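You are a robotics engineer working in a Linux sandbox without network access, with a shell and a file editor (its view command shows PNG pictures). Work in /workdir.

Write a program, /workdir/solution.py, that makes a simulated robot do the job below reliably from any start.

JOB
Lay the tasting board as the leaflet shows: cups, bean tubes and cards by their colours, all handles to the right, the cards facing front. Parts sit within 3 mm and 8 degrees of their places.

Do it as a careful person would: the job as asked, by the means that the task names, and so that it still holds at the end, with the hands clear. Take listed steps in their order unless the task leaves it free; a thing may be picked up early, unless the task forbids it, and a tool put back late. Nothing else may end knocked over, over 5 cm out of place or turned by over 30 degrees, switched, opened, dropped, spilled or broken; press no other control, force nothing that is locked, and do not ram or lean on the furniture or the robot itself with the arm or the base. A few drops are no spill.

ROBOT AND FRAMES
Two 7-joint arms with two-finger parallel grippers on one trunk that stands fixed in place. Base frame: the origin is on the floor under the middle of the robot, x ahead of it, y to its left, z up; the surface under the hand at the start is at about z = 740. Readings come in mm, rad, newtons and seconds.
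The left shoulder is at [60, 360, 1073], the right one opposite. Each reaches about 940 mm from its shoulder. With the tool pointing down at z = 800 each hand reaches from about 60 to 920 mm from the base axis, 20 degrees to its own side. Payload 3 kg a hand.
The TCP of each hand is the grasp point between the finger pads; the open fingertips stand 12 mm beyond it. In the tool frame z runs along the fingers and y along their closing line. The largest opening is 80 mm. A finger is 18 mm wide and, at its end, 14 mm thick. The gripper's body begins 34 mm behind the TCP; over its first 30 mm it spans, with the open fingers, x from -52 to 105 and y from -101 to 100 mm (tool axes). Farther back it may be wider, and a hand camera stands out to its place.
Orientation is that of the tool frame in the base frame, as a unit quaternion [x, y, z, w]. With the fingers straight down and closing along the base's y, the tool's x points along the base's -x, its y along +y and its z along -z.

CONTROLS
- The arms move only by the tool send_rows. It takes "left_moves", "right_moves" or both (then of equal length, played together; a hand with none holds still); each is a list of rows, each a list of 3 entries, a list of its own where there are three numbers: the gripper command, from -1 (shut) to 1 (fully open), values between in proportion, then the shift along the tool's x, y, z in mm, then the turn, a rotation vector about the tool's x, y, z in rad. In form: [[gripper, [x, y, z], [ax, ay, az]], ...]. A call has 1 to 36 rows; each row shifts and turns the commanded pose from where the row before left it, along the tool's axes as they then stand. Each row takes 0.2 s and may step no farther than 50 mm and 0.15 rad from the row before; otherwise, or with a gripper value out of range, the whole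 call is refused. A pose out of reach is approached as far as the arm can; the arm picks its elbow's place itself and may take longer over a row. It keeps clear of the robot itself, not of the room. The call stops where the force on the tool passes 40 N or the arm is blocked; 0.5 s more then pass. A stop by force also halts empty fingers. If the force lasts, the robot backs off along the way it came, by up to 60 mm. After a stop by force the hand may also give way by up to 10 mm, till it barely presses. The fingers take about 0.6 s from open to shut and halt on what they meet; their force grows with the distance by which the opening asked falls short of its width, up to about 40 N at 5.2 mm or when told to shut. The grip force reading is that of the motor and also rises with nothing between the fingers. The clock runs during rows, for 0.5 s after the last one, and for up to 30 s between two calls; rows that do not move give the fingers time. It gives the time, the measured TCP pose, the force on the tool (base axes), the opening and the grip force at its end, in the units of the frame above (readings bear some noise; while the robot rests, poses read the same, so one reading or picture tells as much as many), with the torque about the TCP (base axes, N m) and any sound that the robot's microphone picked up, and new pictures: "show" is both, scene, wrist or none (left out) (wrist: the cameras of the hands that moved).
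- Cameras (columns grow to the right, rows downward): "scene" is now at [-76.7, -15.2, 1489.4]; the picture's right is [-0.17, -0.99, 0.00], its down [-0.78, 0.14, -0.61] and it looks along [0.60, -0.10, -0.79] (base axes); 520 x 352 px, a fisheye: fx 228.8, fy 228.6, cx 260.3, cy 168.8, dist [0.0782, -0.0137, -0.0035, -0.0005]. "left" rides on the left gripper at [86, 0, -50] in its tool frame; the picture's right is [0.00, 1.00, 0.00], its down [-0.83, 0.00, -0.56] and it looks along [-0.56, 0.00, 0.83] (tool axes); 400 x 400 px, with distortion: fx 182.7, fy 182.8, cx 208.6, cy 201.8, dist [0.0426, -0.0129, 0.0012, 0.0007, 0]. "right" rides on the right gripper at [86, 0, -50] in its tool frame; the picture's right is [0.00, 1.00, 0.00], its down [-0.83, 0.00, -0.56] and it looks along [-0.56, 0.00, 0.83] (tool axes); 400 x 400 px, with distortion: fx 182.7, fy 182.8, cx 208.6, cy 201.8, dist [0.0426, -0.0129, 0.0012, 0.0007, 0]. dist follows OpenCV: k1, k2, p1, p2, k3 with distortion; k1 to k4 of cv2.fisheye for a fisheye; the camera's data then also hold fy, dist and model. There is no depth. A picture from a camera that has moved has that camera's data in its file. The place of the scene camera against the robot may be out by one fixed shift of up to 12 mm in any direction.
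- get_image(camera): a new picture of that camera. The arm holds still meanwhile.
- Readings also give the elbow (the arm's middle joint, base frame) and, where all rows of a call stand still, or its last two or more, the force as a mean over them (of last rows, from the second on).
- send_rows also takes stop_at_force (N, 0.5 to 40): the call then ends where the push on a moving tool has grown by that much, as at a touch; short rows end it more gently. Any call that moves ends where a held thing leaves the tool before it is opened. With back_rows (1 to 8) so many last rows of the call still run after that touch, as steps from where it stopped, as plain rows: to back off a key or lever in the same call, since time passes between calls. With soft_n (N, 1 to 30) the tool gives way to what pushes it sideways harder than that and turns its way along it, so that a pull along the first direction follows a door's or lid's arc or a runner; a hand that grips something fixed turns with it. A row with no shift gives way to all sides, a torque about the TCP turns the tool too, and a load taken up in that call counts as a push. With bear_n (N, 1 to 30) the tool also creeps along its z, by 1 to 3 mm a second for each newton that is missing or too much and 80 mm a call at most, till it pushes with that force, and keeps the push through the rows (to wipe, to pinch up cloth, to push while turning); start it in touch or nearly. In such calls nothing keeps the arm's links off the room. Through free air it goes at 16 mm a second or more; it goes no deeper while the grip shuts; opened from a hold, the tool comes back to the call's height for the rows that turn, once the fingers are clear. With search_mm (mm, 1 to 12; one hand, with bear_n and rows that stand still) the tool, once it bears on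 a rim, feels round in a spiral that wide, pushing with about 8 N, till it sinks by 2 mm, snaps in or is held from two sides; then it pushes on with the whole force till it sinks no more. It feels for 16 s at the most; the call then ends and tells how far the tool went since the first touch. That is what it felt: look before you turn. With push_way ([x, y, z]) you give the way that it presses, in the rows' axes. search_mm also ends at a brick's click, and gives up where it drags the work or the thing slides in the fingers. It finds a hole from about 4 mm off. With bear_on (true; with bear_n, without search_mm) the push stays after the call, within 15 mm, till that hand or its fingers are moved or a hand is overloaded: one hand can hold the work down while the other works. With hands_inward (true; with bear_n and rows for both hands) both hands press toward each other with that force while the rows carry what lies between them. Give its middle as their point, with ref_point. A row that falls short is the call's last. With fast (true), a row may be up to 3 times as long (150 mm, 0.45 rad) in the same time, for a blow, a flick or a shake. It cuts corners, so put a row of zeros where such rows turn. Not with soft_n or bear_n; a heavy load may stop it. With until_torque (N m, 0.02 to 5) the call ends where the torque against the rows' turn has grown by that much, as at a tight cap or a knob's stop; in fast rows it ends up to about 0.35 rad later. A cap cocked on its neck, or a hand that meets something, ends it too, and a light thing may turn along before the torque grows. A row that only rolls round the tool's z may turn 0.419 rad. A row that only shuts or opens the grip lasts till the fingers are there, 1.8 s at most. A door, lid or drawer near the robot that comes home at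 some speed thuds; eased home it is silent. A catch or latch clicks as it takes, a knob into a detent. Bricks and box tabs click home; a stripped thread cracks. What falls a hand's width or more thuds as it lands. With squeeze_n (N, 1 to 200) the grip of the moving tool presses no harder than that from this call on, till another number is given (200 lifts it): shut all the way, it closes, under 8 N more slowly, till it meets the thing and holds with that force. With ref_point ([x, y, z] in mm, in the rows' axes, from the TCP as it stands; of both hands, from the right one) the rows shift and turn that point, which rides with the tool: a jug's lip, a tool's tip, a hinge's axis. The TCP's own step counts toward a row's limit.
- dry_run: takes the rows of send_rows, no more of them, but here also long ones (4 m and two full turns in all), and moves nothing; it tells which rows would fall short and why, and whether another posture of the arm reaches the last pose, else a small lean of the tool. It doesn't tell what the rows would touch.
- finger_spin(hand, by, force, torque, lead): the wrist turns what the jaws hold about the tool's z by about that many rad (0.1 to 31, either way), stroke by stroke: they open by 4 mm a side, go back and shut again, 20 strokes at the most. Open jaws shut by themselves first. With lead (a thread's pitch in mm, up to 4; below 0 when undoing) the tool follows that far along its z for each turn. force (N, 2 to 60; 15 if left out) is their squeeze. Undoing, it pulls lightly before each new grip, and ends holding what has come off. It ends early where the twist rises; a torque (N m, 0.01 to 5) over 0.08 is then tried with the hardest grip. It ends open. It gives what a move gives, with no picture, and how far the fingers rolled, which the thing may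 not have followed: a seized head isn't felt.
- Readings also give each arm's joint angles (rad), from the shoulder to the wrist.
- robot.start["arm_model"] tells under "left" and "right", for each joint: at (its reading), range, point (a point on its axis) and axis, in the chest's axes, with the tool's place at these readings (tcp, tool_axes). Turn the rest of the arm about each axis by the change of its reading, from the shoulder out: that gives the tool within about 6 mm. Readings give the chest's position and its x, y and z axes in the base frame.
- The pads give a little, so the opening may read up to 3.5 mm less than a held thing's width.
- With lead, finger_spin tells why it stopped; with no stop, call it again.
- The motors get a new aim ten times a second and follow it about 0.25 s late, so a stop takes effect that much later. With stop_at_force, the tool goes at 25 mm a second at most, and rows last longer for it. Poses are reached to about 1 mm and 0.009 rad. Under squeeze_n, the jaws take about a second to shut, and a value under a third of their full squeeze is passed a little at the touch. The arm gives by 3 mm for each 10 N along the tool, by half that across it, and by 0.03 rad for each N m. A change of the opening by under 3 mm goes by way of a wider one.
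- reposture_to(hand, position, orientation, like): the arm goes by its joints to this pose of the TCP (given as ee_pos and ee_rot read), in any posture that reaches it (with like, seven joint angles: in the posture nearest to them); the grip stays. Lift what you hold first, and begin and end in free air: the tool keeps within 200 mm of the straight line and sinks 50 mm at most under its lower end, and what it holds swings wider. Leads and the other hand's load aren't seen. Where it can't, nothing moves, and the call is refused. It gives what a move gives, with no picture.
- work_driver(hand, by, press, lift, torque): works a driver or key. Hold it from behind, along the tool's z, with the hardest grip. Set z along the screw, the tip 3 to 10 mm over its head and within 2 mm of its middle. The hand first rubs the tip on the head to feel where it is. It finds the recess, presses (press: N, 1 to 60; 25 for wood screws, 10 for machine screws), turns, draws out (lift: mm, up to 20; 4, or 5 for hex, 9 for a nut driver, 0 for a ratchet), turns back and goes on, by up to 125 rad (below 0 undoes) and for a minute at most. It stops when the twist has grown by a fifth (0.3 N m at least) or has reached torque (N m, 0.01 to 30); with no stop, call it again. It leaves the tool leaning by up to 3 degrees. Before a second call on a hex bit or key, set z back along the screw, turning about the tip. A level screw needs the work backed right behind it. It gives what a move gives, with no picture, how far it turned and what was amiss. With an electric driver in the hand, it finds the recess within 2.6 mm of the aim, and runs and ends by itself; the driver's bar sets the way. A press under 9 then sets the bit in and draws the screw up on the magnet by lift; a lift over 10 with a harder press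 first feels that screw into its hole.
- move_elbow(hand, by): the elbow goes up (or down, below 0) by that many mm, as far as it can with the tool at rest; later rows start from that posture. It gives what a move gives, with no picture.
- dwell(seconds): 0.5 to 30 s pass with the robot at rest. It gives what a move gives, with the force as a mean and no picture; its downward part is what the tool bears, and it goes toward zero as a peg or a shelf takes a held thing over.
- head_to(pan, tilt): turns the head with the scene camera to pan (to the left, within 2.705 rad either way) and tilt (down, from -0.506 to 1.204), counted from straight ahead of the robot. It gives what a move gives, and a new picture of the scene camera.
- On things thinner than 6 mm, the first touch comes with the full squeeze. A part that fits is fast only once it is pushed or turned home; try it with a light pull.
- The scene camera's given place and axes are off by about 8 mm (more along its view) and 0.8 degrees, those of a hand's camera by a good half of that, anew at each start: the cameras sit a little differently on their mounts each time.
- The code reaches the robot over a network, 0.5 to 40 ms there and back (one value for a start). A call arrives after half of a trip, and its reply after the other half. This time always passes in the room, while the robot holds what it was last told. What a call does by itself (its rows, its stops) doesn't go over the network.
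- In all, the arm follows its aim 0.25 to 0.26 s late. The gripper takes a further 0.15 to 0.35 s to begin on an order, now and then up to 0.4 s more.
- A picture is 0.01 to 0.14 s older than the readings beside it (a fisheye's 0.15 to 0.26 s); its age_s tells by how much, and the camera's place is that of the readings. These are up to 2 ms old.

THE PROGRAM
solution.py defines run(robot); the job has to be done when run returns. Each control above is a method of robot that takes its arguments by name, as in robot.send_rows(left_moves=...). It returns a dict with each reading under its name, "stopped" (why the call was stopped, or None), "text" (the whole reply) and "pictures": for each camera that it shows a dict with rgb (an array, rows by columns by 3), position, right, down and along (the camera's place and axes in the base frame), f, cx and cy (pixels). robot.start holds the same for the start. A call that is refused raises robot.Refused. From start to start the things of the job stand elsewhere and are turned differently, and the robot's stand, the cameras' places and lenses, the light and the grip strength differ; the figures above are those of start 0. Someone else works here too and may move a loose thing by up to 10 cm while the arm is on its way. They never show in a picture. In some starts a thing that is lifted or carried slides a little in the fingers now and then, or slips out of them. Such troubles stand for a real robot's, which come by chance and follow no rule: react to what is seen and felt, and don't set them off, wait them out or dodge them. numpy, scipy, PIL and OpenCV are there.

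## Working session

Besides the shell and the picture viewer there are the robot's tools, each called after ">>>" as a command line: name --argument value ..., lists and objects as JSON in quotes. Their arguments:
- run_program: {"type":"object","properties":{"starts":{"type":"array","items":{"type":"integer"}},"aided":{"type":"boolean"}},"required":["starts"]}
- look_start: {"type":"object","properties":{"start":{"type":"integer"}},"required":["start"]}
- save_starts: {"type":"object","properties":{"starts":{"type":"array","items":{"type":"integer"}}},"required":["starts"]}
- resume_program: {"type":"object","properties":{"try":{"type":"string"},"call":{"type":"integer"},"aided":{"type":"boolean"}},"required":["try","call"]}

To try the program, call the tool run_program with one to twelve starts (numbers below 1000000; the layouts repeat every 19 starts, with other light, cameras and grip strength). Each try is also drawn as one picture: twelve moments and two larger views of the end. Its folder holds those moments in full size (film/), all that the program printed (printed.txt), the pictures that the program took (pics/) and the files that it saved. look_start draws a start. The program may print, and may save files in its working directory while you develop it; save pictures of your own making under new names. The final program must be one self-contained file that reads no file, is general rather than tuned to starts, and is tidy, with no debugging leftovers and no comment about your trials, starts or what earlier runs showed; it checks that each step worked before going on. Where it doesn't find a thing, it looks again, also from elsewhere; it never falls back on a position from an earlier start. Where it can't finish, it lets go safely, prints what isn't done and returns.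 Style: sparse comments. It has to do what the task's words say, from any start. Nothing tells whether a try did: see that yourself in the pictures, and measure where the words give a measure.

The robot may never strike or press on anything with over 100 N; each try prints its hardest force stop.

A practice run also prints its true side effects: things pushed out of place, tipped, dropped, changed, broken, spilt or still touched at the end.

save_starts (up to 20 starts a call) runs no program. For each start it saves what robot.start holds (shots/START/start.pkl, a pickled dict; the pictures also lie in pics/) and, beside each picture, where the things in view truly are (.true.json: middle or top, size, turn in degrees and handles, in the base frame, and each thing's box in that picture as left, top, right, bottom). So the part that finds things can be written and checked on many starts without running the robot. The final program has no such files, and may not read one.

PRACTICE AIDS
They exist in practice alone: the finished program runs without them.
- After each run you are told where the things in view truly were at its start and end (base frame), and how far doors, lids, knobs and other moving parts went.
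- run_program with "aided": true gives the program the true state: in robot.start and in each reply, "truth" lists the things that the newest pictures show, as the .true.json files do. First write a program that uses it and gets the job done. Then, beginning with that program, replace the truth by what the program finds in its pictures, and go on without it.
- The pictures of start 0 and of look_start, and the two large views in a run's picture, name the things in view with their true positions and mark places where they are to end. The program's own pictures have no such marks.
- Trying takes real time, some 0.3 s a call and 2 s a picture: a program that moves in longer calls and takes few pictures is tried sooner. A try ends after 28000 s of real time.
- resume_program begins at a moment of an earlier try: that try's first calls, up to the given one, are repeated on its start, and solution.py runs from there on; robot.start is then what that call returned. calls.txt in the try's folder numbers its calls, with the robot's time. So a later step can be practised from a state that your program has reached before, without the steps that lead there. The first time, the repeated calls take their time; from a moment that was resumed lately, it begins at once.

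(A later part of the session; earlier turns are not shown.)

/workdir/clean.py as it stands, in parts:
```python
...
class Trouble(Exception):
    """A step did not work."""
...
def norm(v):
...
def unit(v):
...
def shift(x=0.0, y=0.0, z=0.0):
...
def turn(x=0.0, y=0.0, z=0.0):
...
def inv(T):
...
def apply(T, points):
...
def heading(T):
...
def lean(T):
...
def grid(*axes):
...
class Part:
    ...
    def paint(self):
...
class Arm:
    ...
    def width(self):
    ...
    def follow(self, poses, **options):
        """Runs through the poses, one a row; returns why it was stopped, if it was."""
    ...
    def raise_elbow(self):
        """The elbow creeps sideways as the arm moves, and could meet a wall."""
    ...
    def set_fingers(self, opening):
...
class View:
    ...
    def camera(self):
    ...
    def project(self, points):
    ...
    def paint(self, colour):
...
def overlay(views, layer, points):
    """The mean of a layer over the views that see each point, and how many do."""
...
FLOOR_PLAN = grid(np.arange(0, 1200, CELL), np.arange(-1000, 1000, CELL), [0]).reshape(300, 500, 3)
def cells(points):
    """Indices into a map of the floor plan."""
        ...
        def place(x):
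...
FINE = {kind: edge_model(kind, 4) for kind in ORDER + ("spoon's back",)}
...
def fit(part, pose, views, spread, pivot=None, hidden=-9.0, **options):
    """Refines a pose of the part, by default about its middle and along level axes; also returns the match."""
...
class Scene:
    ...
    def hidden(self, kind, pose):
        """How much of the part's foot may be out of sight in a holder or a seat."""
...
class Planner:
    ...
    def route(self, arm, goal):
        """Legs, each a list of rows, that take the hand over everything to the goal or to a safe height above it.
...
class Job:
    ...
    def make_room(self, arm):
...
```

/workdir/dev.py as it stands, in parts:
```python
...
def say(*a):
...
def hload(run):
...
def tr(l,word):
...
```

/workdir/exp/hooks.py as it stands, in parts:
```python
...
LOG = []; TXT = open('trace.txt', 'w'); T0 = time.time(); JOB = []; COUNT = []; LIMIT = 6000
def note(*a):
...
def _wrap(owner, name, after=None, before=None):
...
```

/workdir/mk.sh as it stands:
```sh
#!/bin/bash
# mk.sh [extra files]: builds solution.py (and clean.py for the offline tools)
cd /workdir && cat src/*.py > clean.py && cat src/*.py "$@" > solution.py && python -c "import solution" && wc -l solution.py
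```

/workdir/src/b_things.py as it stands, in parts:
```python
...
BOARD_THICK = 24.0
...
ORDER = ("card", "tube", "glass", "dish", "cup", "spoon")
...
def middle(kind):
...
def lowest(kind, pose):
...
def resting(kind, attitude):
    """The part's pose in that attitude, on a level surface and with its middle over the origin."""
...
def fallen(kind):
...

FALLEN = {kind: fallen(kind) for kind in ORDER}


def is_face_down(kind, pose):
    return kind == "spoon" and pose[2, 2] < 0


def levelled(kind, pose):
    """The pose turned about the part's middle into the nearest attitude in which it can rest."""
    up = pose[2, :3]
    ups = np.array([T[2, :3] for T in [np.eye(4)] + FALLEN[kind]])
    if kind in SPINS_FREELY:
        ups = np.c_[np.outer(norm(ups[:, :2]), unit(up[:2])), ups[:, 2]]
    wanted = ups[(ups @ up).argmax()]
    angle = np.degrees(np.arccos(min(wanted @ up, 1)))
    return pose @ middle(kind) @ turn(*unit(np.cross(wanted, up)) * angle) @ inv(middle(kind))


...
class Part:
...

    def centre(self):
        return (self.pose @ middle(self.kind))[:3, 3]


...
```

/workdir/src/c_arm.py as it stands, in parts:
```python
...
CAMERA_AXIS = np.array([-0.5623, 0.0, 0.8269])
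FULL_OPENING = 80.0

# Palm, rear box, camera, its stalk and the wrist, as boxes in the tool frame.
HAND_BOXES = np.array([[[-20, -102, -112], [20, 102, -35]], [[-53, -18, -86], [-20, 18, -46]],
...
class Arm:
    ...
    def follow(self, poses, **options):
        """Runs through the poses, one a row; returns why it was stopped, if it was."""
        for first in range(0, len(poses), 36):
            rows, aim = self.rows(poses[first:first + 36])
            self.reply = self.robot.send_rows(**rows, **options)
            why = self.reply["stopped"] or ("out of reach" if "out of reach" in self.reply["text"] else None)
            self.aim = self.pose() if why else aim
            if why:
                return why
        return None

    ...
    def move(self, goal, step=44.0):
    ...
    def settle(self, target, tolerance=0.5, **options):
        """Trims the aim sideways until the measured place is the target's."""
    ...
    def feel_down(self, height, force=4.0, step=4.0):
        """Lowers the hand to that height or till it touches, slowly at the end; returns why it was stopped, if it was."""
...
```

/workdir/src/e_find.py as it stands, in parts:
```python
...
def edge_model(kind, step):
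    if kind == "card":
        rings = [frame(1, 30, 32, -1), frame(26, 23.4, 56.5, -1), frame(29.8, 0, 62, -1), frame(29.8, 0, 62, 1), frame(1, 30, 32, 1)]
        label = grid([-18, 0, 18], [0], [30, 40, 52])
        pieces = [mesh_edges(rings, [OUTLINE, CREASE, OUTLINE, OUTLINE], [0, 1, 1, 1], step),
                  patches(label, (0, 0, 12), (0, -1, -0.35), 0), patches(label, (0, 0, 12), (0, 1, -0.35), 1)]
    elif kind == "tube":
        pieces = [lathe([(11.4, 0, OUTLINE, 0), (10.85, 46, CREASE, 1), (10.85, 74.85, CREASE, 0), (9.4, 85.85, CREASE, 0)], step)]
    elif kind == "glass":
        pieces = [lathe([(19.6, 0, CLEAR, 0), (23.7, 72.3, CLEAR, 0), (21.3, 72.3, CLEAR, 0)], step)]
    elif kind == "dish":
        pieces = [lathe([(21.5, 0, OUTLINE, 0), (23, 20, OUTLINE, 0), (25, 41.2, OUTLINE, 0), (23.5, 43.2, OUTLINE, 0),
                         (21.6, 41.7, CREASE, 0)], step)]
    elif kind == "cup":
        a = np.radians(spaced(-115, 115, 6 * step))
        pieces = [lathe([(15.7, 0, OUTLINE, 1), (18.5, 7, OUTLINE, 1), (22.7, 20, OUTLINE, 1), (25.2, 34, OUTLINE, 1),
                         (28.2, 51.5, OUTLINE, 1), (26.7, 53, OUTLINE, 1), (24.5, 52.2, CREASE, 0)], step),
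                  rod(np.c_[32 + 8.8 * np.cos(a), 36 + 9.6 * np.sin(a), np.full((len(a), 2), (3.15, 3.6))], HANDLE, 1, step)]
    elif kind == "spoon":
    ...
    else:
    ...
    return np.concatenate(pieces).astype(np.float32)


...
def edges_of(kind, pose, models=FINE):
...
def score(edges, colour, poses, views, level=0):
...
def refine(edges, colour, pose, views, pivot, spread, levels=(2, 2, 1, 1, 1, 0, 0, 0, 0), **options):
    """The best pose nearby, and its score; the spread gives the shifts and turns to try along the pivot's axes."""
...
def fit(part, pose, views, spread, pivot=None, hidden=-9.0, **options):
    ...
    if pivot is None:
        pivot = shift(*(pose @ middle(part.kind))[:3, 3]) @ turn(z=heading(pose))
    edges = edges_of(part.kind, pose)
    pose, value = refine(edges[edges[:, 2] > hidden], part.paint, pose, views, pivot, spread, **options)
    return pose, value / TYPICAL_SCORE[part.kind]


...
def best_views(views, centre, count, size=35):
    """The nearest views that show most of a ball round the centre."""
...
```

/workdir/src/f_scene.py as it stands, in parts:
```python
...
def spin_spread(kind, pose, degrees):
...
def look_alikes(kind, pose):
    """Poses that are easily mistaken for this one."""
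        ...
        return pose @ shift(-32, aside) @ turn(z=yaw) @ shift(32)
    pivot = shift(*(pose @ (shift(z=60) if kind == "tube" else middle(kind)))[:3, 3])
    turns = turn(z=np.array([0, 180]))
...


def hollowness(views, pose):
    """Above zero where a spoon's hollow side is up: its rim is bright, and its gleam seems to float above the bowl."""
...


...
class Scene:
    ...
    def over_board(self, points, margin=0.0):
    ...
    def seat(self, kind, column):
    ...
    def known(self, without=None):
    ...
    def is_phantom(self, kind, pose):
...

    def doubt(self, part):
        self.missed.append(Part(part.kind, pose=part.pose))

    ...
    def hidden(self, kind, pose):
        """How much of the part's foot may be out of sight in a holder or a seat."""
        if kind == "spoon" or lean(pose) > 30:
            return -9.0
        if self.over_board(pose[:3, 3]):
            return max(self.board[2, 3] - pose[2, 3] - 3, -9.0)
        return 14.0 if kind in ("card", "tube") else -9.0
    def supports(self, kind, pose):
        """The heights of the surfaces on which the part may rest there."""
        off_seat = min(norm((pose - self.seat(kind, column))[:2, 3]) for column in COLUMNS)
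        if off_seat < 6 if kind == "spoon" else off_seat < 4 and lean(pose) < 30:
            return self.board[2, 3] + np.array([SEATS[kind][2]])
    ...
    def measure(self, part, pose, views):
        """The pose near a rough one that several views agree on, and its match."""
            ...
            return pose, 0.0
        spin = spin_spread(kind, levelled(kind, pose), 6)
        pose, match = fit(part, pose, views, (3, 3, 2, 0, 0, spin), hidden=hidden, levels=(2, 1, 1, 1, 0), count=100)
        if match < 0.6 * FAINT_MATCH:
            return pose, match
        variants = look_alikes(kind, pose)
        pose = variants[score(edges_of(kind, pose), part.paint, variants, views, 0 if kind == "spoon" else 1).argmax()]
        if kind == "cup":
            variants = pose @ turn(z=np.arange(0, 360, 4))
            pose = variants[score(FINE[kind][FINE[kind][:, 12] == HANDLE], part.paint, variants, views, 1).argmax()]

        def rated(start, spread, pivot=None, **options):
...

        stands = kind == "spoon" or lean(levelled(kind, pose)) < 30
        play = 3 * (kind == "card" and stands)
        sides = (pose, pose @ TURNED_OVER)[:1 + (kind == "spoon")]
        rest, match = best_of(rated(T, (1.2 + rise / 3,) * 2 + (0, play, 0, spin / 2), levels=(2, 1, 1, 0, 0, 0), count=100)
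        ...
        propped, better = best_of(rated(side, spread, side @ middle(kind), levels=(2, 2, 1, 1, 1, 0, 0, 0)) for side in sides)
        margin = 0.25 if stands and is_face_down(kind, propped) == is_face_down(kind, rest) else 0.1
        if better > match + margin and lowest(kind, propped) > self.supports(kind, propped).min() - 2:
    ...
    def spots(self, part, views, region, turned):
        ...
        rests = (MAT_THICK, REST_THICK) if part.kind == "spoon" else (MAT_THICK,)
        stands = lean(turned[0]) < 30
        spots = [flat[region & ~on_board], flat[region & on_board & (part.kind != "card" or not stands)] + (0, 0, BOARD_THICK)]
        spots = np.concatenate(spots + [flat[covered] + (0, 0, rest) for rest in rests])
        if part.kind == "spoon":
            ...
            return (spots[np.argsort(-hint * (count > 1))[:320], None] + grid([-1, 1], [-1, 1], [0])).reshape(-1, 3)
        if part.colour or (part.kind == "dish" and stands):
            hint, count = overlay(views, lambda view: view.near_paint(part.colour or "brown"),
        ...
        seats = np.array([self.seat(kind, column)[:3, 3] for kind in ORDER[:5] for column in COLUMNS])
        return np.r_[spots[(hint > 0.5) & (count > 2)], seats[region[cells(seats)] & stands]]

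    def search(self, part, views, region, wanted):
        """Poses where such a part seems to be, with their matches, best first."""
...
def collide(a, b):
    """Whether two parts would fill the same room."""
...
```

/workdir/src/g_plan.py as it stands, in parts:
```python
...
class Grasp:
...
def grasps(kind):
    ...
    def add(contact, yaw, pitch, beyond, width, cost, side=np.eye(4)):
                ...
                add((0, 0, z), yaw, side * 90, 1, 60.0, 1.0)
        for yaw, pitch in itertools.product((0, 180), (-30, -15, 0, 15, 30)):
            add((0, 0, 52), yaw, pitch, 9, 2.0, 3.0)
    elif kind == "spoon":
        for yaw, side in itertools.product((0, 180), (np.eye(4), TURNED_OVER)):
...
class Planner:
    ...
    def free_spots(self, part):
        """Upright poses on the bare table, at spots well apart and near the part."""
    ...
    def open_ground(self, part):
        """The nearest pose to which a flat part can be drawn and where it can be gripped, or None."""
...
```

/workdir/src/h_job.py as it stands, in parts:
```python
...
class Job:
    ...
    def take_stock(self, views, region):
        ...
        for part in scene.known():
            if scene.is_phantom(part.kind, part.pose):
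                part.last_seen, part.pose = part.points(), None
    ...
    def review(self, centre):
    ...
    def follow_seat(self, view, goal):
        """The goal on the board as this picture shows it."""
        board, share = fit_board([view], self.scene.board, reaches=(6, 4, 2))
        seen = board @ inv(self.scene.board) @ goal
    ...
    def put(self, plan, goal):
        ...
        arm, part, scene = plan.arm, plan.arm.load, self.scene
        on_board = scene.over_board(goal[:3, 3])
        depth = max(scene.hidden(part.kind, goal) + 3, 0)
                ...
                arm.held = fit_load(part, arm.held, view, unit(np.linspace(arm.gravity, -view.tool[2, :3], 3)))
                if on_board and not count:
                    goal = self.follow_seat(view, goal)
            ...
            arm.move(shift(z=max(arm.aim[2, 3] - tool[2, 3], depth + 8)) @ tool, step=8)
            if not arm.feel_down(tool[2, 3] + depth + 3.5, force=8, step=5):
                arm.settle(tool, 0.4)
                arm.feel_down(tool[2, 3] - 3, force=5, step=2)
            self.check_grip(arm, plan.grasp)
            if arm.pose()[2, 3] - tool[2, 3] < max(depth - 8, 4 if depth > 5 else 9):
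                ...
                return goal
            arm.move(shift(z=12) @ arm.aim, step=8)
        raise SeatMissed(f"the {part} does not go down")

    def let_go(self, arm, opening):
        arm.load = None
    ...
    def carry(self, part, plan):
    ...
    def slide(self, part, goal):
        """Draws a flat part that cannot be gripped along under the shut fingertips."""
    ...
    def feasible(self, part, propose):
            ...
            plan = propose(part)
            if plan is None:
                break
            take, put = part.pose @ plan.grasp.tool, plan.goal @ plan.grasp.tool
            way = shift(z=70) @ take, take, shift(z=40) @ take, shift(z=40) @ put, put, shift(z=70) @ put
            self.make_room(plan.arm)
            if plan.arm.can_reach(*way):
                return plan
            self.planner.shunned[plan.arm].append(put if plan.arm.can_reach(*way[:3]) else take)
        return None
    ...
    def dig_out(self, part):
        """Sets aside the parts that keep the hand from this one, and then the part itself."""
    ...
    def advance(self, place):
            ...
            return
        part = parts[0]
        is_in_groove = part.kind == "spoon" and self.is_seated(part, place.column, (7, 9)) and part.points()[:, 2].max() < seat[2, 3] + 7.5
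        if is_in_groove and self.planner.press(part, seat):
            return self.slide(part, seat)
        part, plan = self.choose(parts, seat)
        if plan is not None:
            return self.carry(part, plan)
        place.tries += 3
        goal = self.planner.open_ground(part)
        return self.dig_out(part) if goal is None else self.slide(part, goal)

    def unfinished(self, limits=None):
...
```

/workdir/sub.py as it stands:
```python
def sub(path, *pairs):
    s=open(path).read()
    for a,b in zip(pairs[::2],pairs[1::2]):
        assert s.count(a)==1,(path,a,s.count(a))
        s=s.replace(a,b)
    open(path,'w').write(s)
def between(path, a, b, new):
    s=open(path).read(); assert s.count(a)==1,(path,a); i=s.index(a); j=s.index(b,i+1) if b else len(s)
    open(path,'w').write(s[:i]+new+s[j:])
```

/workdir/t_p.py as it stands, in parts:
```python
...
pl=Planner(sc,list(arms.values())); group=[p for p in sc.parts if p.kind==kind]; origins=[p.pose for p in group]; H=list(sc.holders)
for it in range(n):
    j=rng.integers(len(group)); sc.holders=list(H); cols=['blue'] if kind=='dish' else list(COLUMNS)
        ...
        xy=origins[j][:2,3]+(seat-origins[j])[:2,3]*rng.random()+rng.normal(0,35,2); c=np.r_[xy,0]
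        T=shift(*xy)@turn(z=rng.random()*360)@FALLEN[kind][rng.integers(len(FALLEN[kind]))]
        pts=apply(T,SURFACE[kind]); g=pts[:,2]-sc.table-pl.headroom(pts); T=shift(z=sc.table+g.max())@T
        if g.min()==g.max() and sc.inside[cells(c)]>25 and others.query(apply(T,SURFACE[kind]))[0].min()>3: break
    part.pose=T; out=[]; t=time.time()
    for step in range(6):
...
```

```bash
cd /workdir; export OMP_NUM_THREADS=1; cat > e1.py <<'EOF'
from sub import *
sub('src/b_things.py',
'''FALLEN = {kind: fallen(kind) for kind in ORDER}
''','''FALLEN = {kind: fallen(kind) for kind in ORDER}
ON_OTHER_EDGES = [resting("card", turn(y=angle)) for angle in (-90, 90, 180)]


def stands(kind, pose):
    """A card may stand on any of its edges."""
    return abs(pose[2, 1]) < 0.5 if kind == "card" else lean(pose) < 30
''',
'''[np.eye(4)] + FALLEN[kind]])''','''[np.eye(4)] + FALLEN[kind] + ON_OTHER_EDGES * (kind == "card")])''',
'''    def centre(self):
        return (self.pose @ middle(self.kind))[:3, 3]
''','''    def centre(self):
        return (self.pose @ middle(self.kind))[:3, 3]
''')
sub('src/e_find.py',
'''        pivot = shift(*(pose @ middle(part.kind))[:3, 3]) @ turn(z=heading(pose))
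    edges = edges_of(part.kind, pose)
    pose, value = refine(edges[edges[:, 2] > hidden], part.paint, pose, views, pivot, spread, **options)
''','''        pivot = shift(*(pose @ middle(part.kind))[:3, 3]) @ turn(z=np.degrees(np.arctan2(-pose[0, 1], pose[1, 1])))
    edges = edges_of(part.kind, pose)
    edges = edges[apply(pose, edges[:, :3])[:, 2] > lowest(part.kind, pose) + hidden]
    pose, value = refine(edges, part.paint, pose, views, pivot, spread, **options)
''')
sub('src/f_scene.py',
'''    pivot = shift(*(pose @ (shift(z=60)''','''    if kind == "card":
        return pose @ middle(kind) @ np.array([turn(z=z) @ turn(y=y) for z, y in grid((0, 180), range(0, 360, 90))]) @ inv(middle(kind))
    pivot = shift(*(pose @ (shift(z=60)''',
'''    def doubt(self, part):''','''    def floats(self, part):
        return lowest(part.kind, part.pose) > self.supports(part.kind, part.pose).max() + 20

    def doubt(self, part):''',
'''        if kind == "spoon" or lean(pose) > 30:
            return -9.0
        if self.over_board(pose[:3, 3]):
            return max(self.board[2, 3] - pose[2, 3] - 3, -9.0)''','''        if kind == "spoon" or not stands(kind, pose):
            return -9.0
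        if self.over_board(pose[:3, 3]):
            return self.board[2, 3] - lowest(kind, pose) - 3''',
'''off_seat < 4 and lean(pose) < 30:''','''off_seat < 4 and stands(kind, pose):''',
'''        variants = look_alikes(kind, pose)
        pose = variants[score(edges_of(kind, pose), part.paint, variants, views, 0 if kind == "spoon" else 1).argmax()]
''','''        variants = look_alikes(kind, pose)
        values = score(edges_of(kind, pose), part.paint, variants, views, 0 if kind == "spoon" else 1)
        if kind == "card":
            values += 0.05 * variants[:, :3, 2] @ pose[:3, 2]   # its back does not show which edge is its top
        pose = variants[values.argmax()]
''',
'''        stands = kind == "spoon" or lean(levelled(kind, pose)) < 30
        play = 3 * (kind == "card" and stands)
''','''        is_steady = kind == "spoon" or stands(kind, levelled(kind, pose))
        play = 3 * (kind == "card" and is_steady)
''',
'''margin = 0.25 if stands and''','''margin = 0.25 if is_steady and''',
'''        stands = lean(turned[0]) < 30
        spots = [flat[region & ~on_board], flat[region & on_board & (part.kind != "card" or not stands)] + (0, 0, BOARD_THICK)]
''','''        is_upright = lean(turned[0]) < 30
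        spots = [flat[region & ~on_board], flat[region & on_board] + (0, 0, BOARD_THICK)]
''',
'''(part.kind == "dish" and stands)''','''(part.kind == "dish" and is_upright)''',
'''seats[region[cells(seats)] & stands]''','''seats[region[cells(seats)] & is_upright]''')
sub('src/h_job.py',
'''if scene.is_phantom(part.kind, part.pose):''','''if scene.is_phantom(part.kind, part.pose) or scene.floats(part):''',
'''reaches=(6, 4, 2))''','''reaches=(3, 2))''',
'''if on_board and not count:''','''if is_seat and not count:''',
'''on_board = scene.over_board(goal[:3, 3])''','''is_seat = scene.over_board(goal[:3, 3]) and lean(goal) < 30''')
EOF
python e1.py; ./mk.sh; cat > t_a.py <<'EOF'
from dev import *
def views_of(L,i):
    return [L[k]['view'] for k in range(i,i+5)]
for run,word in (('036_start69','green'),('036_start76','green'),('036_start79','blue'),('036_start84','red'),('036_start84','blue'),('036_start74','red')):
    L,arms,sc=hload(run); i=0; last=None
    while i<len(L)-5:
        if all(L[k]['tag']=='look_round' for k in range(i,i+5)):
            t=[x for k in range(i,i+5) for x in tr(L[k],word+' origin')]
            if t and (t[0][3]>8 or t[0][1][2]>790) and t[0]!=last:
                last=t[0]; vs=views_of(L,i); sc.board=L[i]['board']; c=np.array(t[0][1])
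                if len(best_views(vs,c,3))==3:
                    for p,(k,cc,T) in zip(sc.parts,L[i]['parts']): p.pose=T
                    part=[p for p in sc.parts if p.kind=='card' and p.colour==word][0]; part.pose=None; part.last_seen=np.zeros((1,3))
                    t0=time.time(); f=sc.search(part,vs,norm(FLOOR_PLAN[...,:2]-c[:2])<190,1)
                    say(run,i,t[0][1:],'->',[(int(m*100),(T@middle('card'))[:3,3].round().tolist(),'z',T[:3,2].round(1).tolist(),'y',T[:3,1].round(1).tolist()) for T,m in f[:2]],time.time()-t0)
                for k in range(i,i+5): L[k].pop('view')
            i+=5
        else: i+=1
EOF
python t_a.py
```

```text
1879 solution.py
036_start69 51 ([637.0, -170.0, 770.0], 3.0, 90) -> [(86, [637.0, -171.0, 771.0], 'z', [-0.0, -0.0, 1.0], 'y', [1.0, 0.1, 0.0]), (42, [635.0, -152.0, 771.0], 'z', [0.0, 0.0, 1.0], 'y', [1.0, 0.1, -0.0])] 1.3
036_start69 65 ([592.0, 40.0, 785.0], 21.0, 90) -> [(76, [592.0, 40.0, 786.0], 'z', [-0.0, -0.0, 1.0], 'y', [1.0, 0.1, 0.0])] 3.0
036_start69 165 ([594.0, 45.0, 787.0], -66.0, 74) -> [] 3.4
036_start76 61 ([680.0, -81.0, 795.0], -90.0, 0) -> [(125, [681.0, -81.0, 795.0], 'z', [-0.0, -0.0, 1.0], 'y', [1.0, 0.0, 0.0]), (39, [681.0, -96.0, 795.0], 'z', [0.0, 0.0, 1.0], 'y', [1.0, 0.0, -0.0])] 3.4
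036_start79 55 ([617.0, -33.0, 795.0], -90.0, 0) -> [(124, [618.0, -32.0, 795.0], 'z', [-0.0, -0.0, 1.0], 'y', [1.0, 0.0, 0.0])] 2.3
036_start79 150 ([595.0, -34.0, 774.0], -122.0, 99) -> [(133, [595.0, -33.0, 776.0], 'z', [0.8, -0.6, 0.1], 'y', [-0.2, -0.1, 1.0])] 3.8
036_start79 172 ([596.0, -35.0, 773.0], -126.0, 97) -> [(137, [597.0, -34.0, 776.0], 'z', [0.8, -0.6, 0.1], 'y', [-0.2, -0.1, 1.0])] 3.4
036_start79 194 ([595.0, -36.0, 773.0], -126.0, 97) -> [(134, [596.0, -35.0, 775.0], 'z', [0.8, -0.6, 0.1], 'y', [-0.2, -0.1, 1.0])] 3.5
036_start79 216 ([596.0, -35.0, 774.0], -128.0, 96) -> [(134, [597.0, -34.0, 775.0], 'z', [0.8, -0.6, 0.1], 'y', [-0.2, -0.1, 1.0])] 4.0
036_start79 238 ([597.0, -35.0, 773.0], -128.0, 96) -> [(133, [597.0, -34.0, 775.0], 'z', [-0.8, 0.6, -0.1], 'y', [-0.2, -0.1, 1.0])] 4.0
036_start79 260 ([602.0, -40.0, 771.0], -130.0, 95) -> [(145, [603.0, -39.0, 773.0], 'z', [0.7, -0.7, 0.1], 'y', [-0.1, -0.0, 1.0])] 4.1
036_start79 282 ([606.0, -43.0, 769.0], -131.0, 94) -> [(149, [607.0, -42.0, 771.0], 'z', [0.8, -0.7, 0.0], 'y', [-0.1, -0.0, 1.0])] 4.4
036_start79 391 ([615.0, -61.0, 765.0], -128.0, 90) -> [(167, [615.0, -60.0, 765.0], 'z', [0.8, -0.6, 0.0], 'y', [-0.0, 0.0, 1.0]), (50, [598.0, -80.0, 795.0], 'z', [0.1, 0.1, 1.0], 'y', [-0.6, -0.8, 0.1])] 5.0
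036_start79 396 ([631.0, -58.0, 765.0], -127.0, 90) -> [(175, [631.0, -57.0, 765.0], 'z', [0.8, -0.6, 0.0], 'y', [-0.0, -0.0, 1.0]), (57, [614.0, -78.0, 795.0], 'z', [0.1, 0.1, 1.0], 'y', [-0.6, -0.8, 0.1])] 3.9
036_start79 401 ([647.0, -55.0, 765.0], -127.0, 90) -> [(172, [648.0, -54.0, 765.0], 'z', [-0.8, 0.6, 0.0], 'y', [-0.0, -0.0, 1.0]), (52, [629.0, -74.0, 795.0], 'z', [0.0, 0.1, 1.0], 'y', [-0.6, -0.8, 0.1])] 4.9
036_start79 406 ([663.0, -51.0, 765.0], -127.0, 90) -> [(173, [663.0, -50.0, 765.0], 'z', [0.8, -0.6, 0.0], 'y', [-0.0, 0.0, 1.0])] 4.3
036_start79 411 ([680.0, -48.0, 765.0], -127.0, 90) -> [(172, [680.0, -47.0, 765.0], 'z', [0.8, -0.6, 0.0], 'y', [-0.0, -0.0, 1.0])] 5.0
036_start79 427 ([700.0, -45.0, 760.0], -124.0, 68) -> [(97, [701.0, -44.0, 756.0], 'z', [-0.8, 0.6, 0.3], 'y', [0.3, -0.1, 0.9]), (39, [705.0, -39.0, 741.0], 'z', [0.6, 0.8, 0.0], 'y', [-0.0, -0.0, 1.0])] 4.2
036_start84 57 ([561.0, 24.0, 795.0], -90.0, 0) -> [(94, [562.0, 24.0, 795.0], 'z', [-0.0, 0.0, 1.0], 'y', [1.0, 0.0, 0.0])] 2.2
036_start84 152 ([526.0, -149.0, 765.0], -90.0, 90) -> [(165, [526.0, -149.0, 765.0], 'z', [-1.0, 0.0, 0.0], 'y', [0.0, -0.0, 1.0])] 5.5
036_start84 161 ([525.0, -148.0, 765.0], -91.0, 90) -> [(163, [525.0, -148.0, 765.0], 'z', [-1.0, 0.0, 0.0], 'y', [0.0, -0.0, 1.0])] 5.6
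036_start84 176 ([448.0, -245.0, 765.0], -180.0, 90) -> [(145, [449.0, -245.0, 765.0], 'z', [-0.0, 1.0, 0.0], 'y', [-0.0, -0.0, 1.0]), (39, [447.0, -206.0, 765.0], 'z', [-0.1, 1.0, 0.0], 'y', [-0.0, 0.0, -1.0])] 7.9
036_start84 185 ([448.0, -245.0, 765.0], -179.0, 90) -> [(143, [449.0, -245.0, 765.0], 'z', [-0.0, 1.0, 0.0], 'y', [0.0, -0.0, 1.0]), (39, [447.0, -206.0, 765.0], 'z', [-0.1, 1.0, 0.0], 'y', [-0.0, 0.0, -1.0])] 6.0
036_start84 198 ([443.0, -246.0, 765.0], 180.0, 90) -> [(143, [444.0, -246.0, 765.0], 'z', [0.0, -1.0, -0.0], 'y', [-0.0, -0.0, 1.0])] 7.3
036_start84 358 ([575.0, -135.0, 781.0], 90.0, 177) -> [(74, [576.0, -135.0, 781.0], 'z', [-0.1, -0.0, 1.0], 'y', [-1.0, -0.0, -0.1])] 3.6
036_start84 367 ([576.0, -137.0, 781.0], -90.0, 180) -> [] 5.0
036_start84 491 ([576.0, -135.0, 781.0], 90.0, 180) -> [(72, [578.0, -136.0, 781.0], 'z', [0.1, 0.0, -1.0], 'y', [1.0, 0.0, 0.1])] 3.1
036_start74 42 ([643.0, -288.0, 749.0], -178.0, 90) -> [(147, [643.0, -289.0, 749.0], 'z', [0.0, -1.0, -0.0], 'y', [-0.0, -0.0, -1.0])] 8.1
036_start74 47 ([647.0, -269.0, 747.0], -178.0, 79) -> [(151, [647.0, -269.0, 748.0], 'z', [0.0, -1.0, 0.2], 'y', [0.0, -0.2, -1.0]), (92, [647.0, -286.0, 751.0], 'z', [-0.0, 1.0, -0.2], 'y', [0.0, -0.2, -1.0])] 9.5
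036_start74 76 ([628.0, -218.0, 765.0], -176.0, 90) -> [(112, [628.0, -218.0, 765.0], 'z', [0.1, -1.0, 0.0], 'y', [0.0, -0.0, -1.0])] 7.7
036_start74 83 ([678.0, 90.0, 765.0], -114.0, 90) -> [(110, [678.0, 90.0, 765.0], 'z', [0.9, -0.4, 0.0], 'y', [0.0, -0.0, -1.0]), (89, [694.0, 83.0, 765.0], 'z', [-0.9, 0.4, 0.0], 'y', [-0.0, 0.0, -1.0])] 6.9
```

```bash
cd /workdir; export OMP_NUM_THREADS=1; cat > t_a.py <<'EOF'
from dev import *
items=[]
for run,word,i,c,yaw in (('036_start69','green',51,(637,-170,770),-87),('036_start69','green',65,(592,40,785),-84),('036_start84','blue',358,(575,-135,781),-90),('036_start84','blue',367,(576,-137,781),-90),('036_start84','blue',491,(576,-135,781),-90),('036_start84','red',57,(561,24,795),-90)):
    L,arms,sc=hload(run); vs=[L[k]['view'] for k in range(i,i+5)]; sc.board=L[i]['board']
    part=Part('card',word); T=shift(*c)@turn(z=yaw)@inv(middle('card'))
    V=look_alikes('card',T)
    say(run,i,(score(FINE['card'],word,V,vs,1)*100).round(),[int(100*fit(part,v,vs,(1.5,1.5,1,3,0,2),hidden=sc.hidden('card',v),levels=(2,1,1,0,0))[1]) for v in V])
    for v in vs:
        u=v.project(np.array([c]))[0]; k=2.4
        items.append(cv2.warpAffine(v.pixels,np.array([[k,0,110-k*u[0]],[0,k,90-k*u[1]]]),(220,180),flags=cv2.INTER_CUBIC))
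cv2.imwrite('v/m.png',np.vstack([np.hstack(items[i:i+5]) for i in range(0,len(items),5)])[...,::-1])
EOF
python t_a.py
```

```text
036_start69 51 [49.0, 34.0, 37.0, 50.0, 44.0, 7.0, 37.0, 34.0] [90, 72, 83, 112, 80, 31, 82, 78]
036_start69 65 [48.0, 23.0, 39.0, 53.0, 43.0, 2.0, 41.0, 31.0] [82, 42, 71, 99, 83, -1, 76, 43]
036_start84 358 [22.0, 9.0, 29.0, 6.0, 22.0, -9.0, 13.0, -9.0] [65, 31, 85, 31, 76, 7, 62, 6]
036_start84 367 [2.0, -9.0, 8.0, -3.0, 11.0, -10.0, 7.0, -5.0] [5, -1, 24, 13, 44, -8, 42, 9]
036_start84 491 [13.0, 3.0, 24.0, 6.0, 6.0, -13.0, -1.0, -9.0] [33, 22, 71, 29, 27, -13, 24, -1]
036_start84 57 [58.0, 29.0, 28.0, 31.0, 33.0, 0.0, 29.0, -2.0] [95, 51, 56, 47, 56, 17, 51, 5]
```

View /workdir/v/m.png

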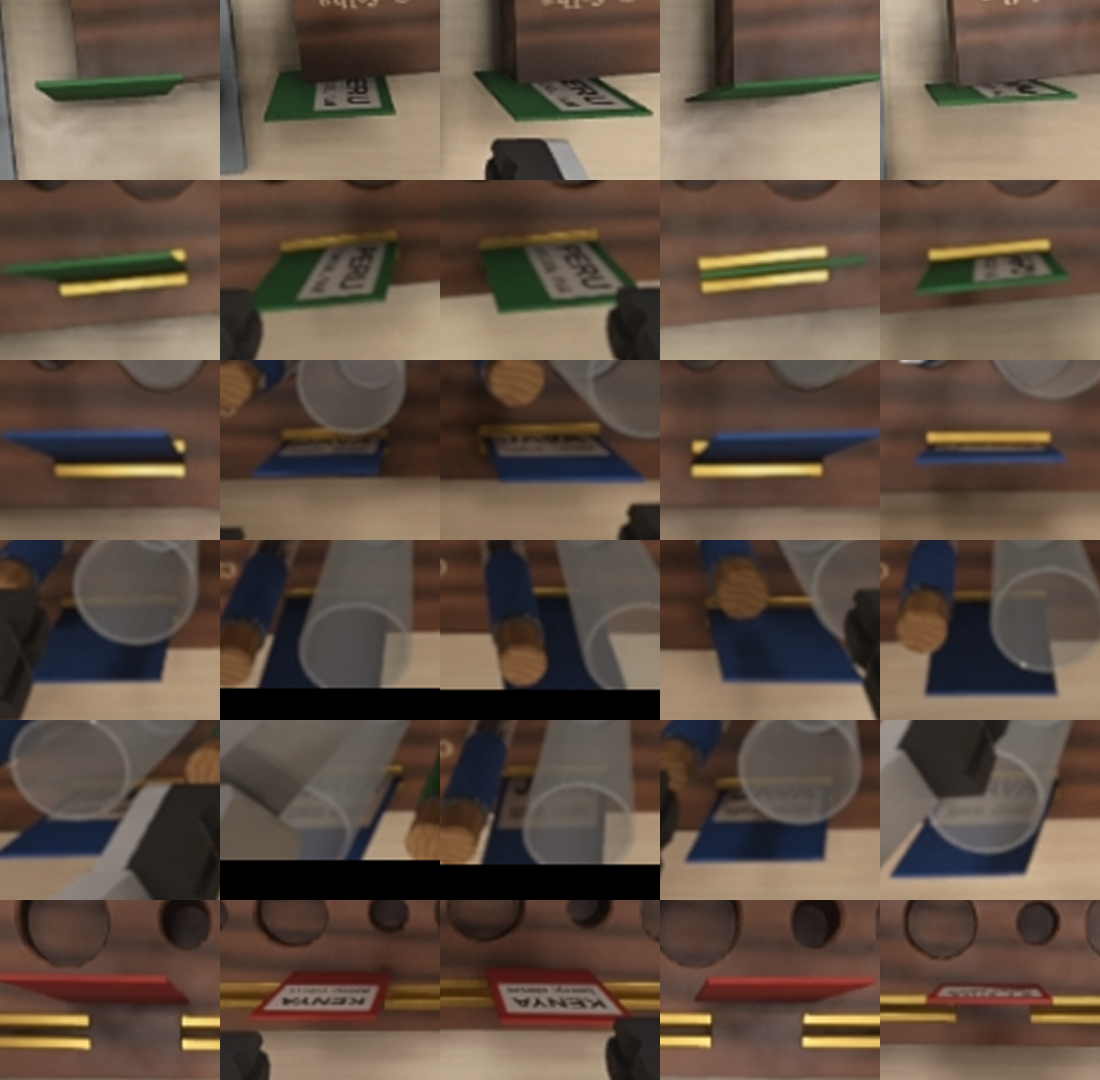

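```bash
cd /workdir; export OMP_NUM_THREADS=1; cat > e1.py <<'EOF'
from sub import *
sub('src/f_scene.py',
'''def hollowness(views, pose):''','''def label_on_top(views, colour, pose):
    """1 where a card's front shows its label above a painted band, -1 where it is the other way round, 0 for its back."""
    facing = [view for view in views if unit(view.camera[:3, 3] - pose[:3, 3]) @ pose[:3, 1] < -0.25]
    points = apply(pose, grid((-20, -14, 14, 20), [-1], (19, 44)))
    return overlay(facing, lambda view: view.paint(colour), points)[0] @ np.tile((0.25, -0.25), 4) if facing else 0.0


def hollowness(views, pose):''',
'''            values += 0.05 * variants[:, :3, 2] @ pose[:3, 2]   # its back does not show which edge is its top
''','''            values += [0.2 * label_on_top(views, part.colour, T) + 0.05 * T[:3, 2] @ pose[:3, 2] for T in variants]
''')
EOF
python e1.py; ./mk.sh; cat > t_a.py <<'EOF'
from dev import *
for run,word,i,c,yaw in (('036_start69','green',51,(637,-170,770),-87),('036_start69','green',65,(592,40,785),-84),('036_start84','blue',358,(575,-135,781),-90),('036_start84','blue',367,(576,-137,781),-90),('036_start84','blue',491,(576,-135,781),-90),('036_start84','red',57,(561,24,795),-90)):
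    L,arms,sc=hload(run); vs=[L[k]['view'] for k in range(i,i+5)]; sc.board=L[i]['board']
    part=Part('card',word); T=shift(*c)@turn(z=yaw)@inv(middle('card'))
    V=look_alikes('card',T); P,m=sc.measure(part,T,vs)
    say(run,i,(score(FINE['card'],word,V,vs,1)*100).round(),np.array([label_on_top(vs,word,v) for v in V]),int(m*100),P[:3,2],P[:3,1])
# margins on true cards in normal runs
import os
for run in sorted(glob.glob('runs/03[256]_*')):
    if not os.path.exists(run+'/log.pkl') or run[-2:] in('69','84'): continue
    L,arms,sc=hload(run[5:]); idx=[i for i,l in enumerate(L) if l['tag'] in('inspect','pictures','<listcomp>','look_round','look_over_table')]
    groups=[]; 
    for i in idx:
        if groups and groups[-1][-1]==i-1 and L[i]['tag']==L[i-1]['tag'] and not(L[i]['tag']=='look_round' and len(groups[-1])==5): groups[-1].append(i)
        else: groups.append([i])
    out=[]
    for g in groups[:14]+groups[-1:]:
        vs=[L[k]['view'] for k in g]; nxt=L[min(g[-1]+1,len(L)-1)]; parts=nxt.get('parts') or L[min(g[-1]+2,len(L)-1)]['parts']
        for k,c,T in parts:
            if k=='card' and T is not None and lean(T)<20:
                near=best_views(vs,(T@middle(k))[:3,3],6)
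                if len(near)<3 or L[g[0]]['tag']=='look_round' and norm(np.mean([v.camera[:2,3] for v in vs],0)+(45,0)-T[:2,3])>190: continue
                V=look_alikes(k,T); s=score(FINE[k],c,V,near,1); val=s+[0.2*label_on_top(near,c,v)+.05*v[:3,2]@T[:3,2] for v in V]
                out.append((int(100*(val[0]-val[1:].max())),int(100*(s[0]-s[4])),int(val[1:].argmax()+1),g[0]))
        for k in g: L[k].pop('view')
    say(run,len(out),sorted(out)[:4])
EOF
python t_a.py
```

```text
1886 solution.py
036_start69 51 [49.0, 34.0, 37.0, 50.0, 44.0, 7.0, 37.0, 34.0] [-0.2, -0.6, 0.2, 0.5, 0.0, 0.0, 0.0, 0.0] 110 [-0.0, 1.0, 0.0] [1.0, 0.0, 0.0]
036_start69 65 [48.0, 23.0, 39.0, 53.0, 43.0, 2.0, 41.0, 31.0] [0.0, -1.0, 0.0, 1.0, 0.0, 0.0, 0.0, 0.0] 100 [-0.1, 1.0, 0.0] [1.0, 0.1, -0.0]
036_start84 358 [22.0, 9.0, 29.0, 6.0, 22.0, -9.0, 13.0, -9.0] [-1.0, 0.0, 1.0, 0.0, 0.0, 0.0, 0.0, 0.0] 75 [-0.1, -0.0, 1.0] [-1.0, -0.0, -0.1]
036_start84 367 [2.0, -9.0, 8.0, -3.0, 11.0, -10.0, 7.0, -5.0] [-0.2, -0.1, 0.2, 0.2, 0.0, 0.0, 0.0, 0.0] 5 [0.0, 0.0, 1.0] [1.0, 0.1, 0.0]
036_start84 491 [13.0, 3.0, 24.0, 6.0, 6.0, -13.0, -1.0, -9.0] [-0.6, -0.3, 0.5, 0.3, 0.0, 0.0, 0.0, 0.0] 73 [0.1, 0.0, -1.0] [1.0, 0.0, 0.1]
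036_start84 57 [58.0, 29.0, 28.0, 31.0, 33.0, 0.0, 29.0, -2.0] [1.0, 0.0, -1.0, 0.0, 0.0, 0.0, 0.0, 0.0] 94 [-0.0, 0.0, 1.0] [1.0, 0.0, 0.0]
runs/032_start34 18 [(12, 31, 3, 93), (17, 28, 1, 84), (20, 37, 1, 93), (26, 35, 3, 13)]
runs/032_start37 18 [(10, 8, 4, 110), (20, 15, 4, 120), (20, 15, 4, 131), (20, 15, 4, 131)]
runs/032_start38 14 [(8, 3, 4, 173), (14, 32, 3, 163), (15, 13, 4, 60), (20, 14, 4, 173)]
runs/032_start39 13 [(20, 11, 4, 124), (20, 11, 4, 124), (22, 37, 3, 13), (24, 39, 3, 111)]
runs/032_start41 27 [(-3, -3, 4, 134), (3, 3, 4, 81), (15, 10, 4, 167), (17, 8, 4, 69)]
runs/032_start43 12 [(17, 11, 4, 260), (24, 18, 4, 260), (25, 15, 4, 260), (26, 41, 3, 131)]
runs/032_start44 19 [(12, 33, 3, 51), (24, 37, 3, 13), (25, 39, 2, 44), (32, 34, 1, 158)]
runs/032_start49 11 [(31, 27, 3, 147), (31, 27, 3, 147), (32, 35, 3, 13), (40, 39, 1, 147)]
runs/035_start54 14 [(14, 9, 4, 179), (14, 9, 4, 179), (20, 18, 4, 179), (20, 18, 4, 179)]
runs/035_start56 17 [(17, 10, 4, 175), (17, 10, 4, 175), (24, 22, 4, 175), (24, 22, 4, 175)]
runs/035_start58 14 [(14, 9, 4, 127), (14, 9, 4, 127), (22, 18, 4, 127), (22, 18, 4, 127)]
runs/035_start59 12 [(13, 8, 4, 126), (13, 8, 4, 126), (17, 11, 4, 126), (17, 11, 4, 126)]
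runs/036_start70 10 [(15, 44, 1, 81), (22, 22, 4, 13), (25, 15, 4, 114), (25, 15, 4, 114)]
runs/036_start72 9 [(21, 33, 3, 13), (29, 9, 4, 13), (32, 27, 4, 158), (32, 27, 4, 158)]
runs/036_start74 21 [(13, 33, 3, 42), (24, 35, 1, 13), (32, 18, 4, 160), (32, 18, 4, 208)]
runs/036_start76 10 [(-3, -3, 4, 565), (0, 0, 4, 127), (3, 3, 4, 50), (12, 49, 2, 50)]
runs/036_start79 18 [(10, 5, 4, 465), (11, 7, 4, 243), (12, 7, 4, 199), (13, 7, 4, 177)]
runs/036_start85 17 [(14, 7, 4, 119), (15, 7, 4, 135), (15, 7, 4, 135), (17, 38, 3, 105)]
```

```bash
cd /workdir; export OMP_NUM_THREADS=1; cat > e1.py <<'EOF'
from sub import *
sub('src/f_scene.py',
'''0.05 * T[:3, 2] @ pose[:3, 2] for T in variants]''','''0.02 * (T * pose)[:3, :3].sum() for T in variants]''')
EOF
python e1.py; ./mk.sh; cat > t_a.py <<'EOF'
from dev import *
for run,word,i,c,yaw in (('036_start69','green',51,(637,-170,770),-87),('036_start69','green',65,(592,40,785),-84),('036_start84','blue',358,(575,-135,781),-90),('036_start84','blue',491,(576,-135,781),-90)):
    L,arms,sc=hload(run); vs=[L[k]['view'] for k in range(i,i+5)]; sc.board=L[i]['board']
    part=Part('card',word); T=shift(*c)@turn(z=yaw)@inv(middle('card'))
    for T0 in (T,T@turn(z=180)):
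        P,m=fit(part,T0,vs,(3,3,2,0,0,6),hidden=sc.hidden('card',T0),levels=(2,1,1,1,0),count=100)
        V=look_alikes('card',P); R,m2=sc.measure(part,T0,vs)
        say(run,i,(P-T0)[:3,3],int(m*100),(score(FINE['card'],word,V,vs,1)*100).round(),np.array([label_on_top(vs,word,v) for v in V]),int(m2*100),R[:3,2],R[:3,1])
EOF
python t_a.py
```

```text
1886 solution.py
036_start69 51 [-0.3, -0.5, -0.6] 89 [51.0, 33.0, 38.0, 50.0, 45.0, 6.0, 37.0, 33.0] [-0.2, -0.6, 0.2, 0.5, 0.0, 0.0, 0.0, 0.0] 110 [-0.0, 1.0, 0.0] [1.0, 0.0, 0.0]
036_start69 51 [-0.5, -0.3, -0.6] 80 [45.0, 5.0, 36.0, 32.0, 50.0, 34.0, 38.0, 50.0] [0.0, 0.0, 0.0, 0.0, -0.2, -0.5, 0.2, 0.5] 110 [-0.0, 1.0, 0.0] [1.0, 0.0, 0.0]
036_start69 65 [0.0, 0.1, 0.2] 81 [49.0, 22.0, 39.0, 54.0, 43.0, 4.0, 41.0, 30.0] [0.0, -1.0, 0.0, 1.0, 0.0, 0.0, 0.0, 0.0] 100 [-0.1, 1.0, 0.0] [1.0, 0.1, -0.0]
036_start69 65 [0.3, 0.4, -1.0] 78 [44.0, 4.0, 41.0, 29.0, 47.0, 22.0, 38.0, 50.0] [0.0, 0.0, 0.0, 0.0, 0.0, -1.0, 0.0, 1.0] 100 [-0.1, 1.0, 0.0] [1.0, 0.1, -0.0]
036_start84 358 [-1.5, -0.5, -0.6] 50 [31.0, 20.0, 31.0, 13.0, 32.0, -9.0, 18.0, -9.0] [-0.4, 0.0, 0.1, -0.0, 0.0, 0.0, 0.0, 0.0] 82 [0.1, 0.0, -1.0] [1.0, 0.0, 0.1]
036_start84 358 [-1.5, -0.4, 0.9] 58 [33.0, -9.0, 18.0, -9.0, 30.0, 20.0, 33.0, 14.0] [0.0, 0.0, 0.0, 0.0, -0.8, 0.0, 0.5, -0.0] 82 [0.1, 0.0, -1.0] [1.0, 0.0, 0.1]
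036_start84 491 [0.5, -0.8, -1.3] 31 [17.0, 4.0, 23.0, 8.0, 4.0, -12.0, 2.0, -6.0] [-0.5, -0.3, 0.5, 0.3, 0.0, 0.0, 0.0, 0.0] 73 [0.1, 0.0, -1.0] [1.0, 0.0, 0.1]
036_start84 491 [0.5, -1.0, 0.0] 21 [11.0, -6.0, -1.0, -2.0, 13.0, 7.0, 27.0, 9.0] [0.0, 0.0, 0.0, 0.0, -0.6, -0.3, 0.5, 0.3] 72 [0.1, 0.0, -1.0] [1.0, 0.0, 0.1]
```

```bash
cd /workdir; export OMP_NUM_THREADS=1; cat > e1.py <<'EOF'
from sub import *
sub('src/f_scene.py',
'''        spin = spin_spread(kind, levelled(kind, pose), 6)
        pose, match = fit(part, pose, views, (3, 3, 2, 0, 0, spin),''','''        spin = spin_spread(kind, levelled(kind, pose), 6)
        is_steady = kind == "spoon" or stands(kind, levelled(kind, pose))
        play = 3 * (kind == "card" and is_steady)
        pose, match = fit(part, pose, views, (3, 3, 2, play, 0, spin),''',
'''        is_steady = kind == "spoon" or stands(kind, levelled(kind, pose))
        play = 3 * (kind == "card" and is_steady)
        sides =''','''        sides =''')
sub('src/g_plan.py',
'''        for yaw, pitch in itertools.product((0, 180), (-30, -15, 0, 15, 30)):
            add((0, 0, 52), yaw, pitch, 9, 2.0, 3.0)
''','''        for yaw, roll in itertools.product((0, 180), range(0, 360, 15)):
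            add((0, 0, 53), yaw, 0, 9, 2.0, 3.0, middle(kind) @ turn(y=roll) @ inv(middle(kind)))
''',
'''        if kind == "card":
            upright = (seat @ turn(z=180))[None]
''','''        if kind == "card" and stands(kind, part.pose) and lean(part.pose) > 45:
            upright = self.free_spots(part)
            lying = np.concatenate([upright @ side for side in ON_OTHER_EDGES[:2]])
        elif kind == "card":
            upright = (seat @ turn(z=180))[None]
''')
sub('src/c_arm.py',
'''FULL_OPENING = 80.0
''','''FULL_OPENING = 80.0
OUT_OF_REACH = "out of reach"
''',
'''("out of reach" if "out of reach" in self.reply["text"] else None)''','''(OUT_OF_REACH if OUT_OF_REACH in self.reply["text"] else None)''')
sub('src/h_job.py',
'''            if not arm.feel_down(tool[2, 3] + depth + 3.5, force=8, step=5):
                arm.settle(tool, 0.4)
                arm.feel_down(tool[2, 3] - 3, force=5, step=2)
''','''            why = arm.feel_down(tool[2, 3] + depth + 3.5, force=8, step=5)
            if not why:
                arm.settle(tool, 0.4)
                why = arm.feel_down(tool[2, 3] - 3, force=5, step=2)
''',
'''            arm.move(shift(z=12) @ arm.aim, step=8)
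''','''            arm.move(shift(z=12) @ arm.aim, step=8)
            if why == OUT_OF_REACH:
                raise Trouble(f"the {arm.name} arm does not reach down with the {part}")
''',
'''        part = parts[0]
        is_in_groove''','''        part = parts[0]
        for other in scene.known(without=part):
            if collide(Part(part.kind, pose=seat), other):
                return self.dig_out(other)
        is_in_groove''',
'''        if plan is not None:
            return self.carry(part, plan)
        place.tries += 3
        goal = self.planner.open_ground(part)
        return self.dig_out(part) if goal is None else self.slide(part, goal)
''','''        if plan is None:
            place.tries += 3
            goal = self.planner.open_ground(part)
            return self.dig_out(part) if goal is None else self.slide(part, goal)
        self.carry(part, plan)
        if part.kind == "card" and place.tries > 1:
            self.review(part.centre())      # one that fell on its face may now be upside down
''')
sub('t_p.py',"FALLEN[kind][rng.integers(len(FALLEN[kind]))]","ATT[rng.integers(len(ATT))]",
"for it in range(n):","ATT=FALLEN[kind] if len(sys.argv)<6 else ON_OTHER_EDGES+[np.eye(4)]\nfor it in range(n):",
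"    part.pose=T; out=[]","    if len(sys.argv)>5 and it%3==0: T=seat@turn(z=180*(it%2))@ON_OTHER_EDGES[2]\n    part.pose=T; out=[f'L{lean(T):.0f}']")
EOF
python e1.py; ./mk.sh; python t_p.py 036_start84 card 14 0 e & python t_p.py 036_start69 card 14 1 e > o1.txt; wait; cat o1.txt
```

```text
1898 solution.py
2 [577, -136, 812] L180 r9:30>60 lean90@[305, 4] l6:30>60 lean0@[336, 4] r1:0>0 1s
0 [523, -101, 826] L180 r8:60>30 lean90@[367, 4] r7:60>30 1s
1 [553, -136, 826] L180 l9:45>45 lean90@[305, 4] l6:30>60 lean0@[336, 4] r1:0>0 2s
1 [577, -28, 812] L180 r9:30>60 lean90@[340, 107] l13:45>45 lean0@[336, 56] l1:0>0 1s
2 [434, -289, 810] L180 r9:30>60 lean90@[559, -540] r8:30>60 1s
2 [493, -196, 764] L0 r1:0>0 0s
0 [577, 80, 812] L180 l8:30>60 lean90@[313, 60] l8:30>60 1s
2 [500, -141, 794] L90 r7:45>45 0s
2 [576, -108, 764] L0 r0:0>0 0s
1 [577, -28, 812] L180 r9:30>60 lean90@[340, 107] l13:45>45 lean0@[336, 56] l1:0>0 1s
2 [448, -140, 794] L90 r6:45>45 lean0@[336, 4] r1:0>0 0s
0 [535, -4, 794] L90 l6:30>60 lean0@[336, 4] l1:0>0 0s
2 [577, -136, 812] L180 r9:30>60 lean90@[305, 4] l6:30>60 lean0@[336, 4] r1:0>0 1s
2 [495, -203, 764] L0 r0:0>0 0s
rss 359
1 [591, 40, 812] L180 dig[] r6:30>30 lean90@[760, -459] r6:30>60 lean0@[756, -380] r2:0>0 4s
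2 [558, -97, 794] L90 r7:30>60 lean0@[760, -348] r2:0>0 0s
2 [486, -171, 764] L0 r1:0>0 0s
0 [580, 147, 812] L180 l9:60>30 lean90@[660, 227] r9:30>60 lean0@[680, 20] l1:0>0 1s
2 [525, -167, 794] L90 r9:30>60 lean0@[760, -348] r2:0>0 0s
2 [423, -309, 748] L0 r1:0>0 0s
0 [580, 147, 812] L180 l9:60>30 lean90@[660, 227] r9:30>60 lean0@[680, 20] l1:0>0 1s
0 [568, -230, 748] L0 r2:0>0 0s
2 [488, -178, 764] L0 r1:0>0 0s
0 [580, 147, 812] L180 l9:60>30 lean90@[660, 227] r9:30>60 lean0@[680, 20] l1:0>0 1s
2 [564, -120, 764] L0 r1:0>0 0s
2 [407, -204, 740] L0 r1:0>0 0s
1 [591, 40, 812] L180 dig[] r6:30>30 lean90@[760, -459] r6:30>60 lean0@[756, -380] r2:0>0 3s
0 [535, -244, 810] L180 r10:30>60 lean90@[531, -496] r6:30>60 lean0@[500, -496] r3:0>0 1s
rss 293
```

```bash
cd /workdir; export OMP_NUM_THREADS=1; cat > exp/drop2.py <<'EOF'

# cards only: each is dropped once, tilted at random
RNG=[]; DROPS=[]
_travel=Job.travel
def travel(self,arm,goal):
    if not RNG: RNG.append(np.random.default_rng(int(abs(arm.pose()[:3,3].sum())*1000)+SEED))
    rng=RNG[0]
    if arm.load is None or str(arm.load) in DROPS: return _travel(self,arm,goal)
    self.make_room(arm); arm.raise_elbow(); rows=sum(self.planner.route(arm,goal),[]); k=int(rng.integers(len(rows)//4,len(rows)))
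    rows=rows[:k+1]; arm.run(rows); DROPS.append(str(arm.load))
    arm.move(shift(z=15)@arm.aim@turn(rng.normal(0,5),rng.uniform(-14,14)),step=10)
    note('!!DROP',str(arm.load),len(LOG),(arm.pose()@arm.held)[:3,3])
    arm.opening=min(arm.width()+8,80); arm.follow([arm.aim]*5); arm.set_fingers(0); raise Trouble('dropped')
Job.travel=travel
SEED=0
def mischief(self): self.places=self.places[:3]
_wrap(Job,'review',lambda r,s,self,c: note('REVIEWED',[(t['name'],t['centre'],t['yaw'],t['tilt']) for t in LOG[-1]['truth'] or [] if norm(np.array(t['centre'])-c)<130 and t['tilt']>8]))
EOF
rm -rf runs/03[3-6]_*/pics; python pre.py 036_start69,036_start70,036_start72,036_start74,036_start76,036_start79,036_start84,036_start85 exp/drop2.py; df -h . | tail -1
```

```text
2004 solution.py
/dev/vda        252G  7.7G   74G  10% /
```

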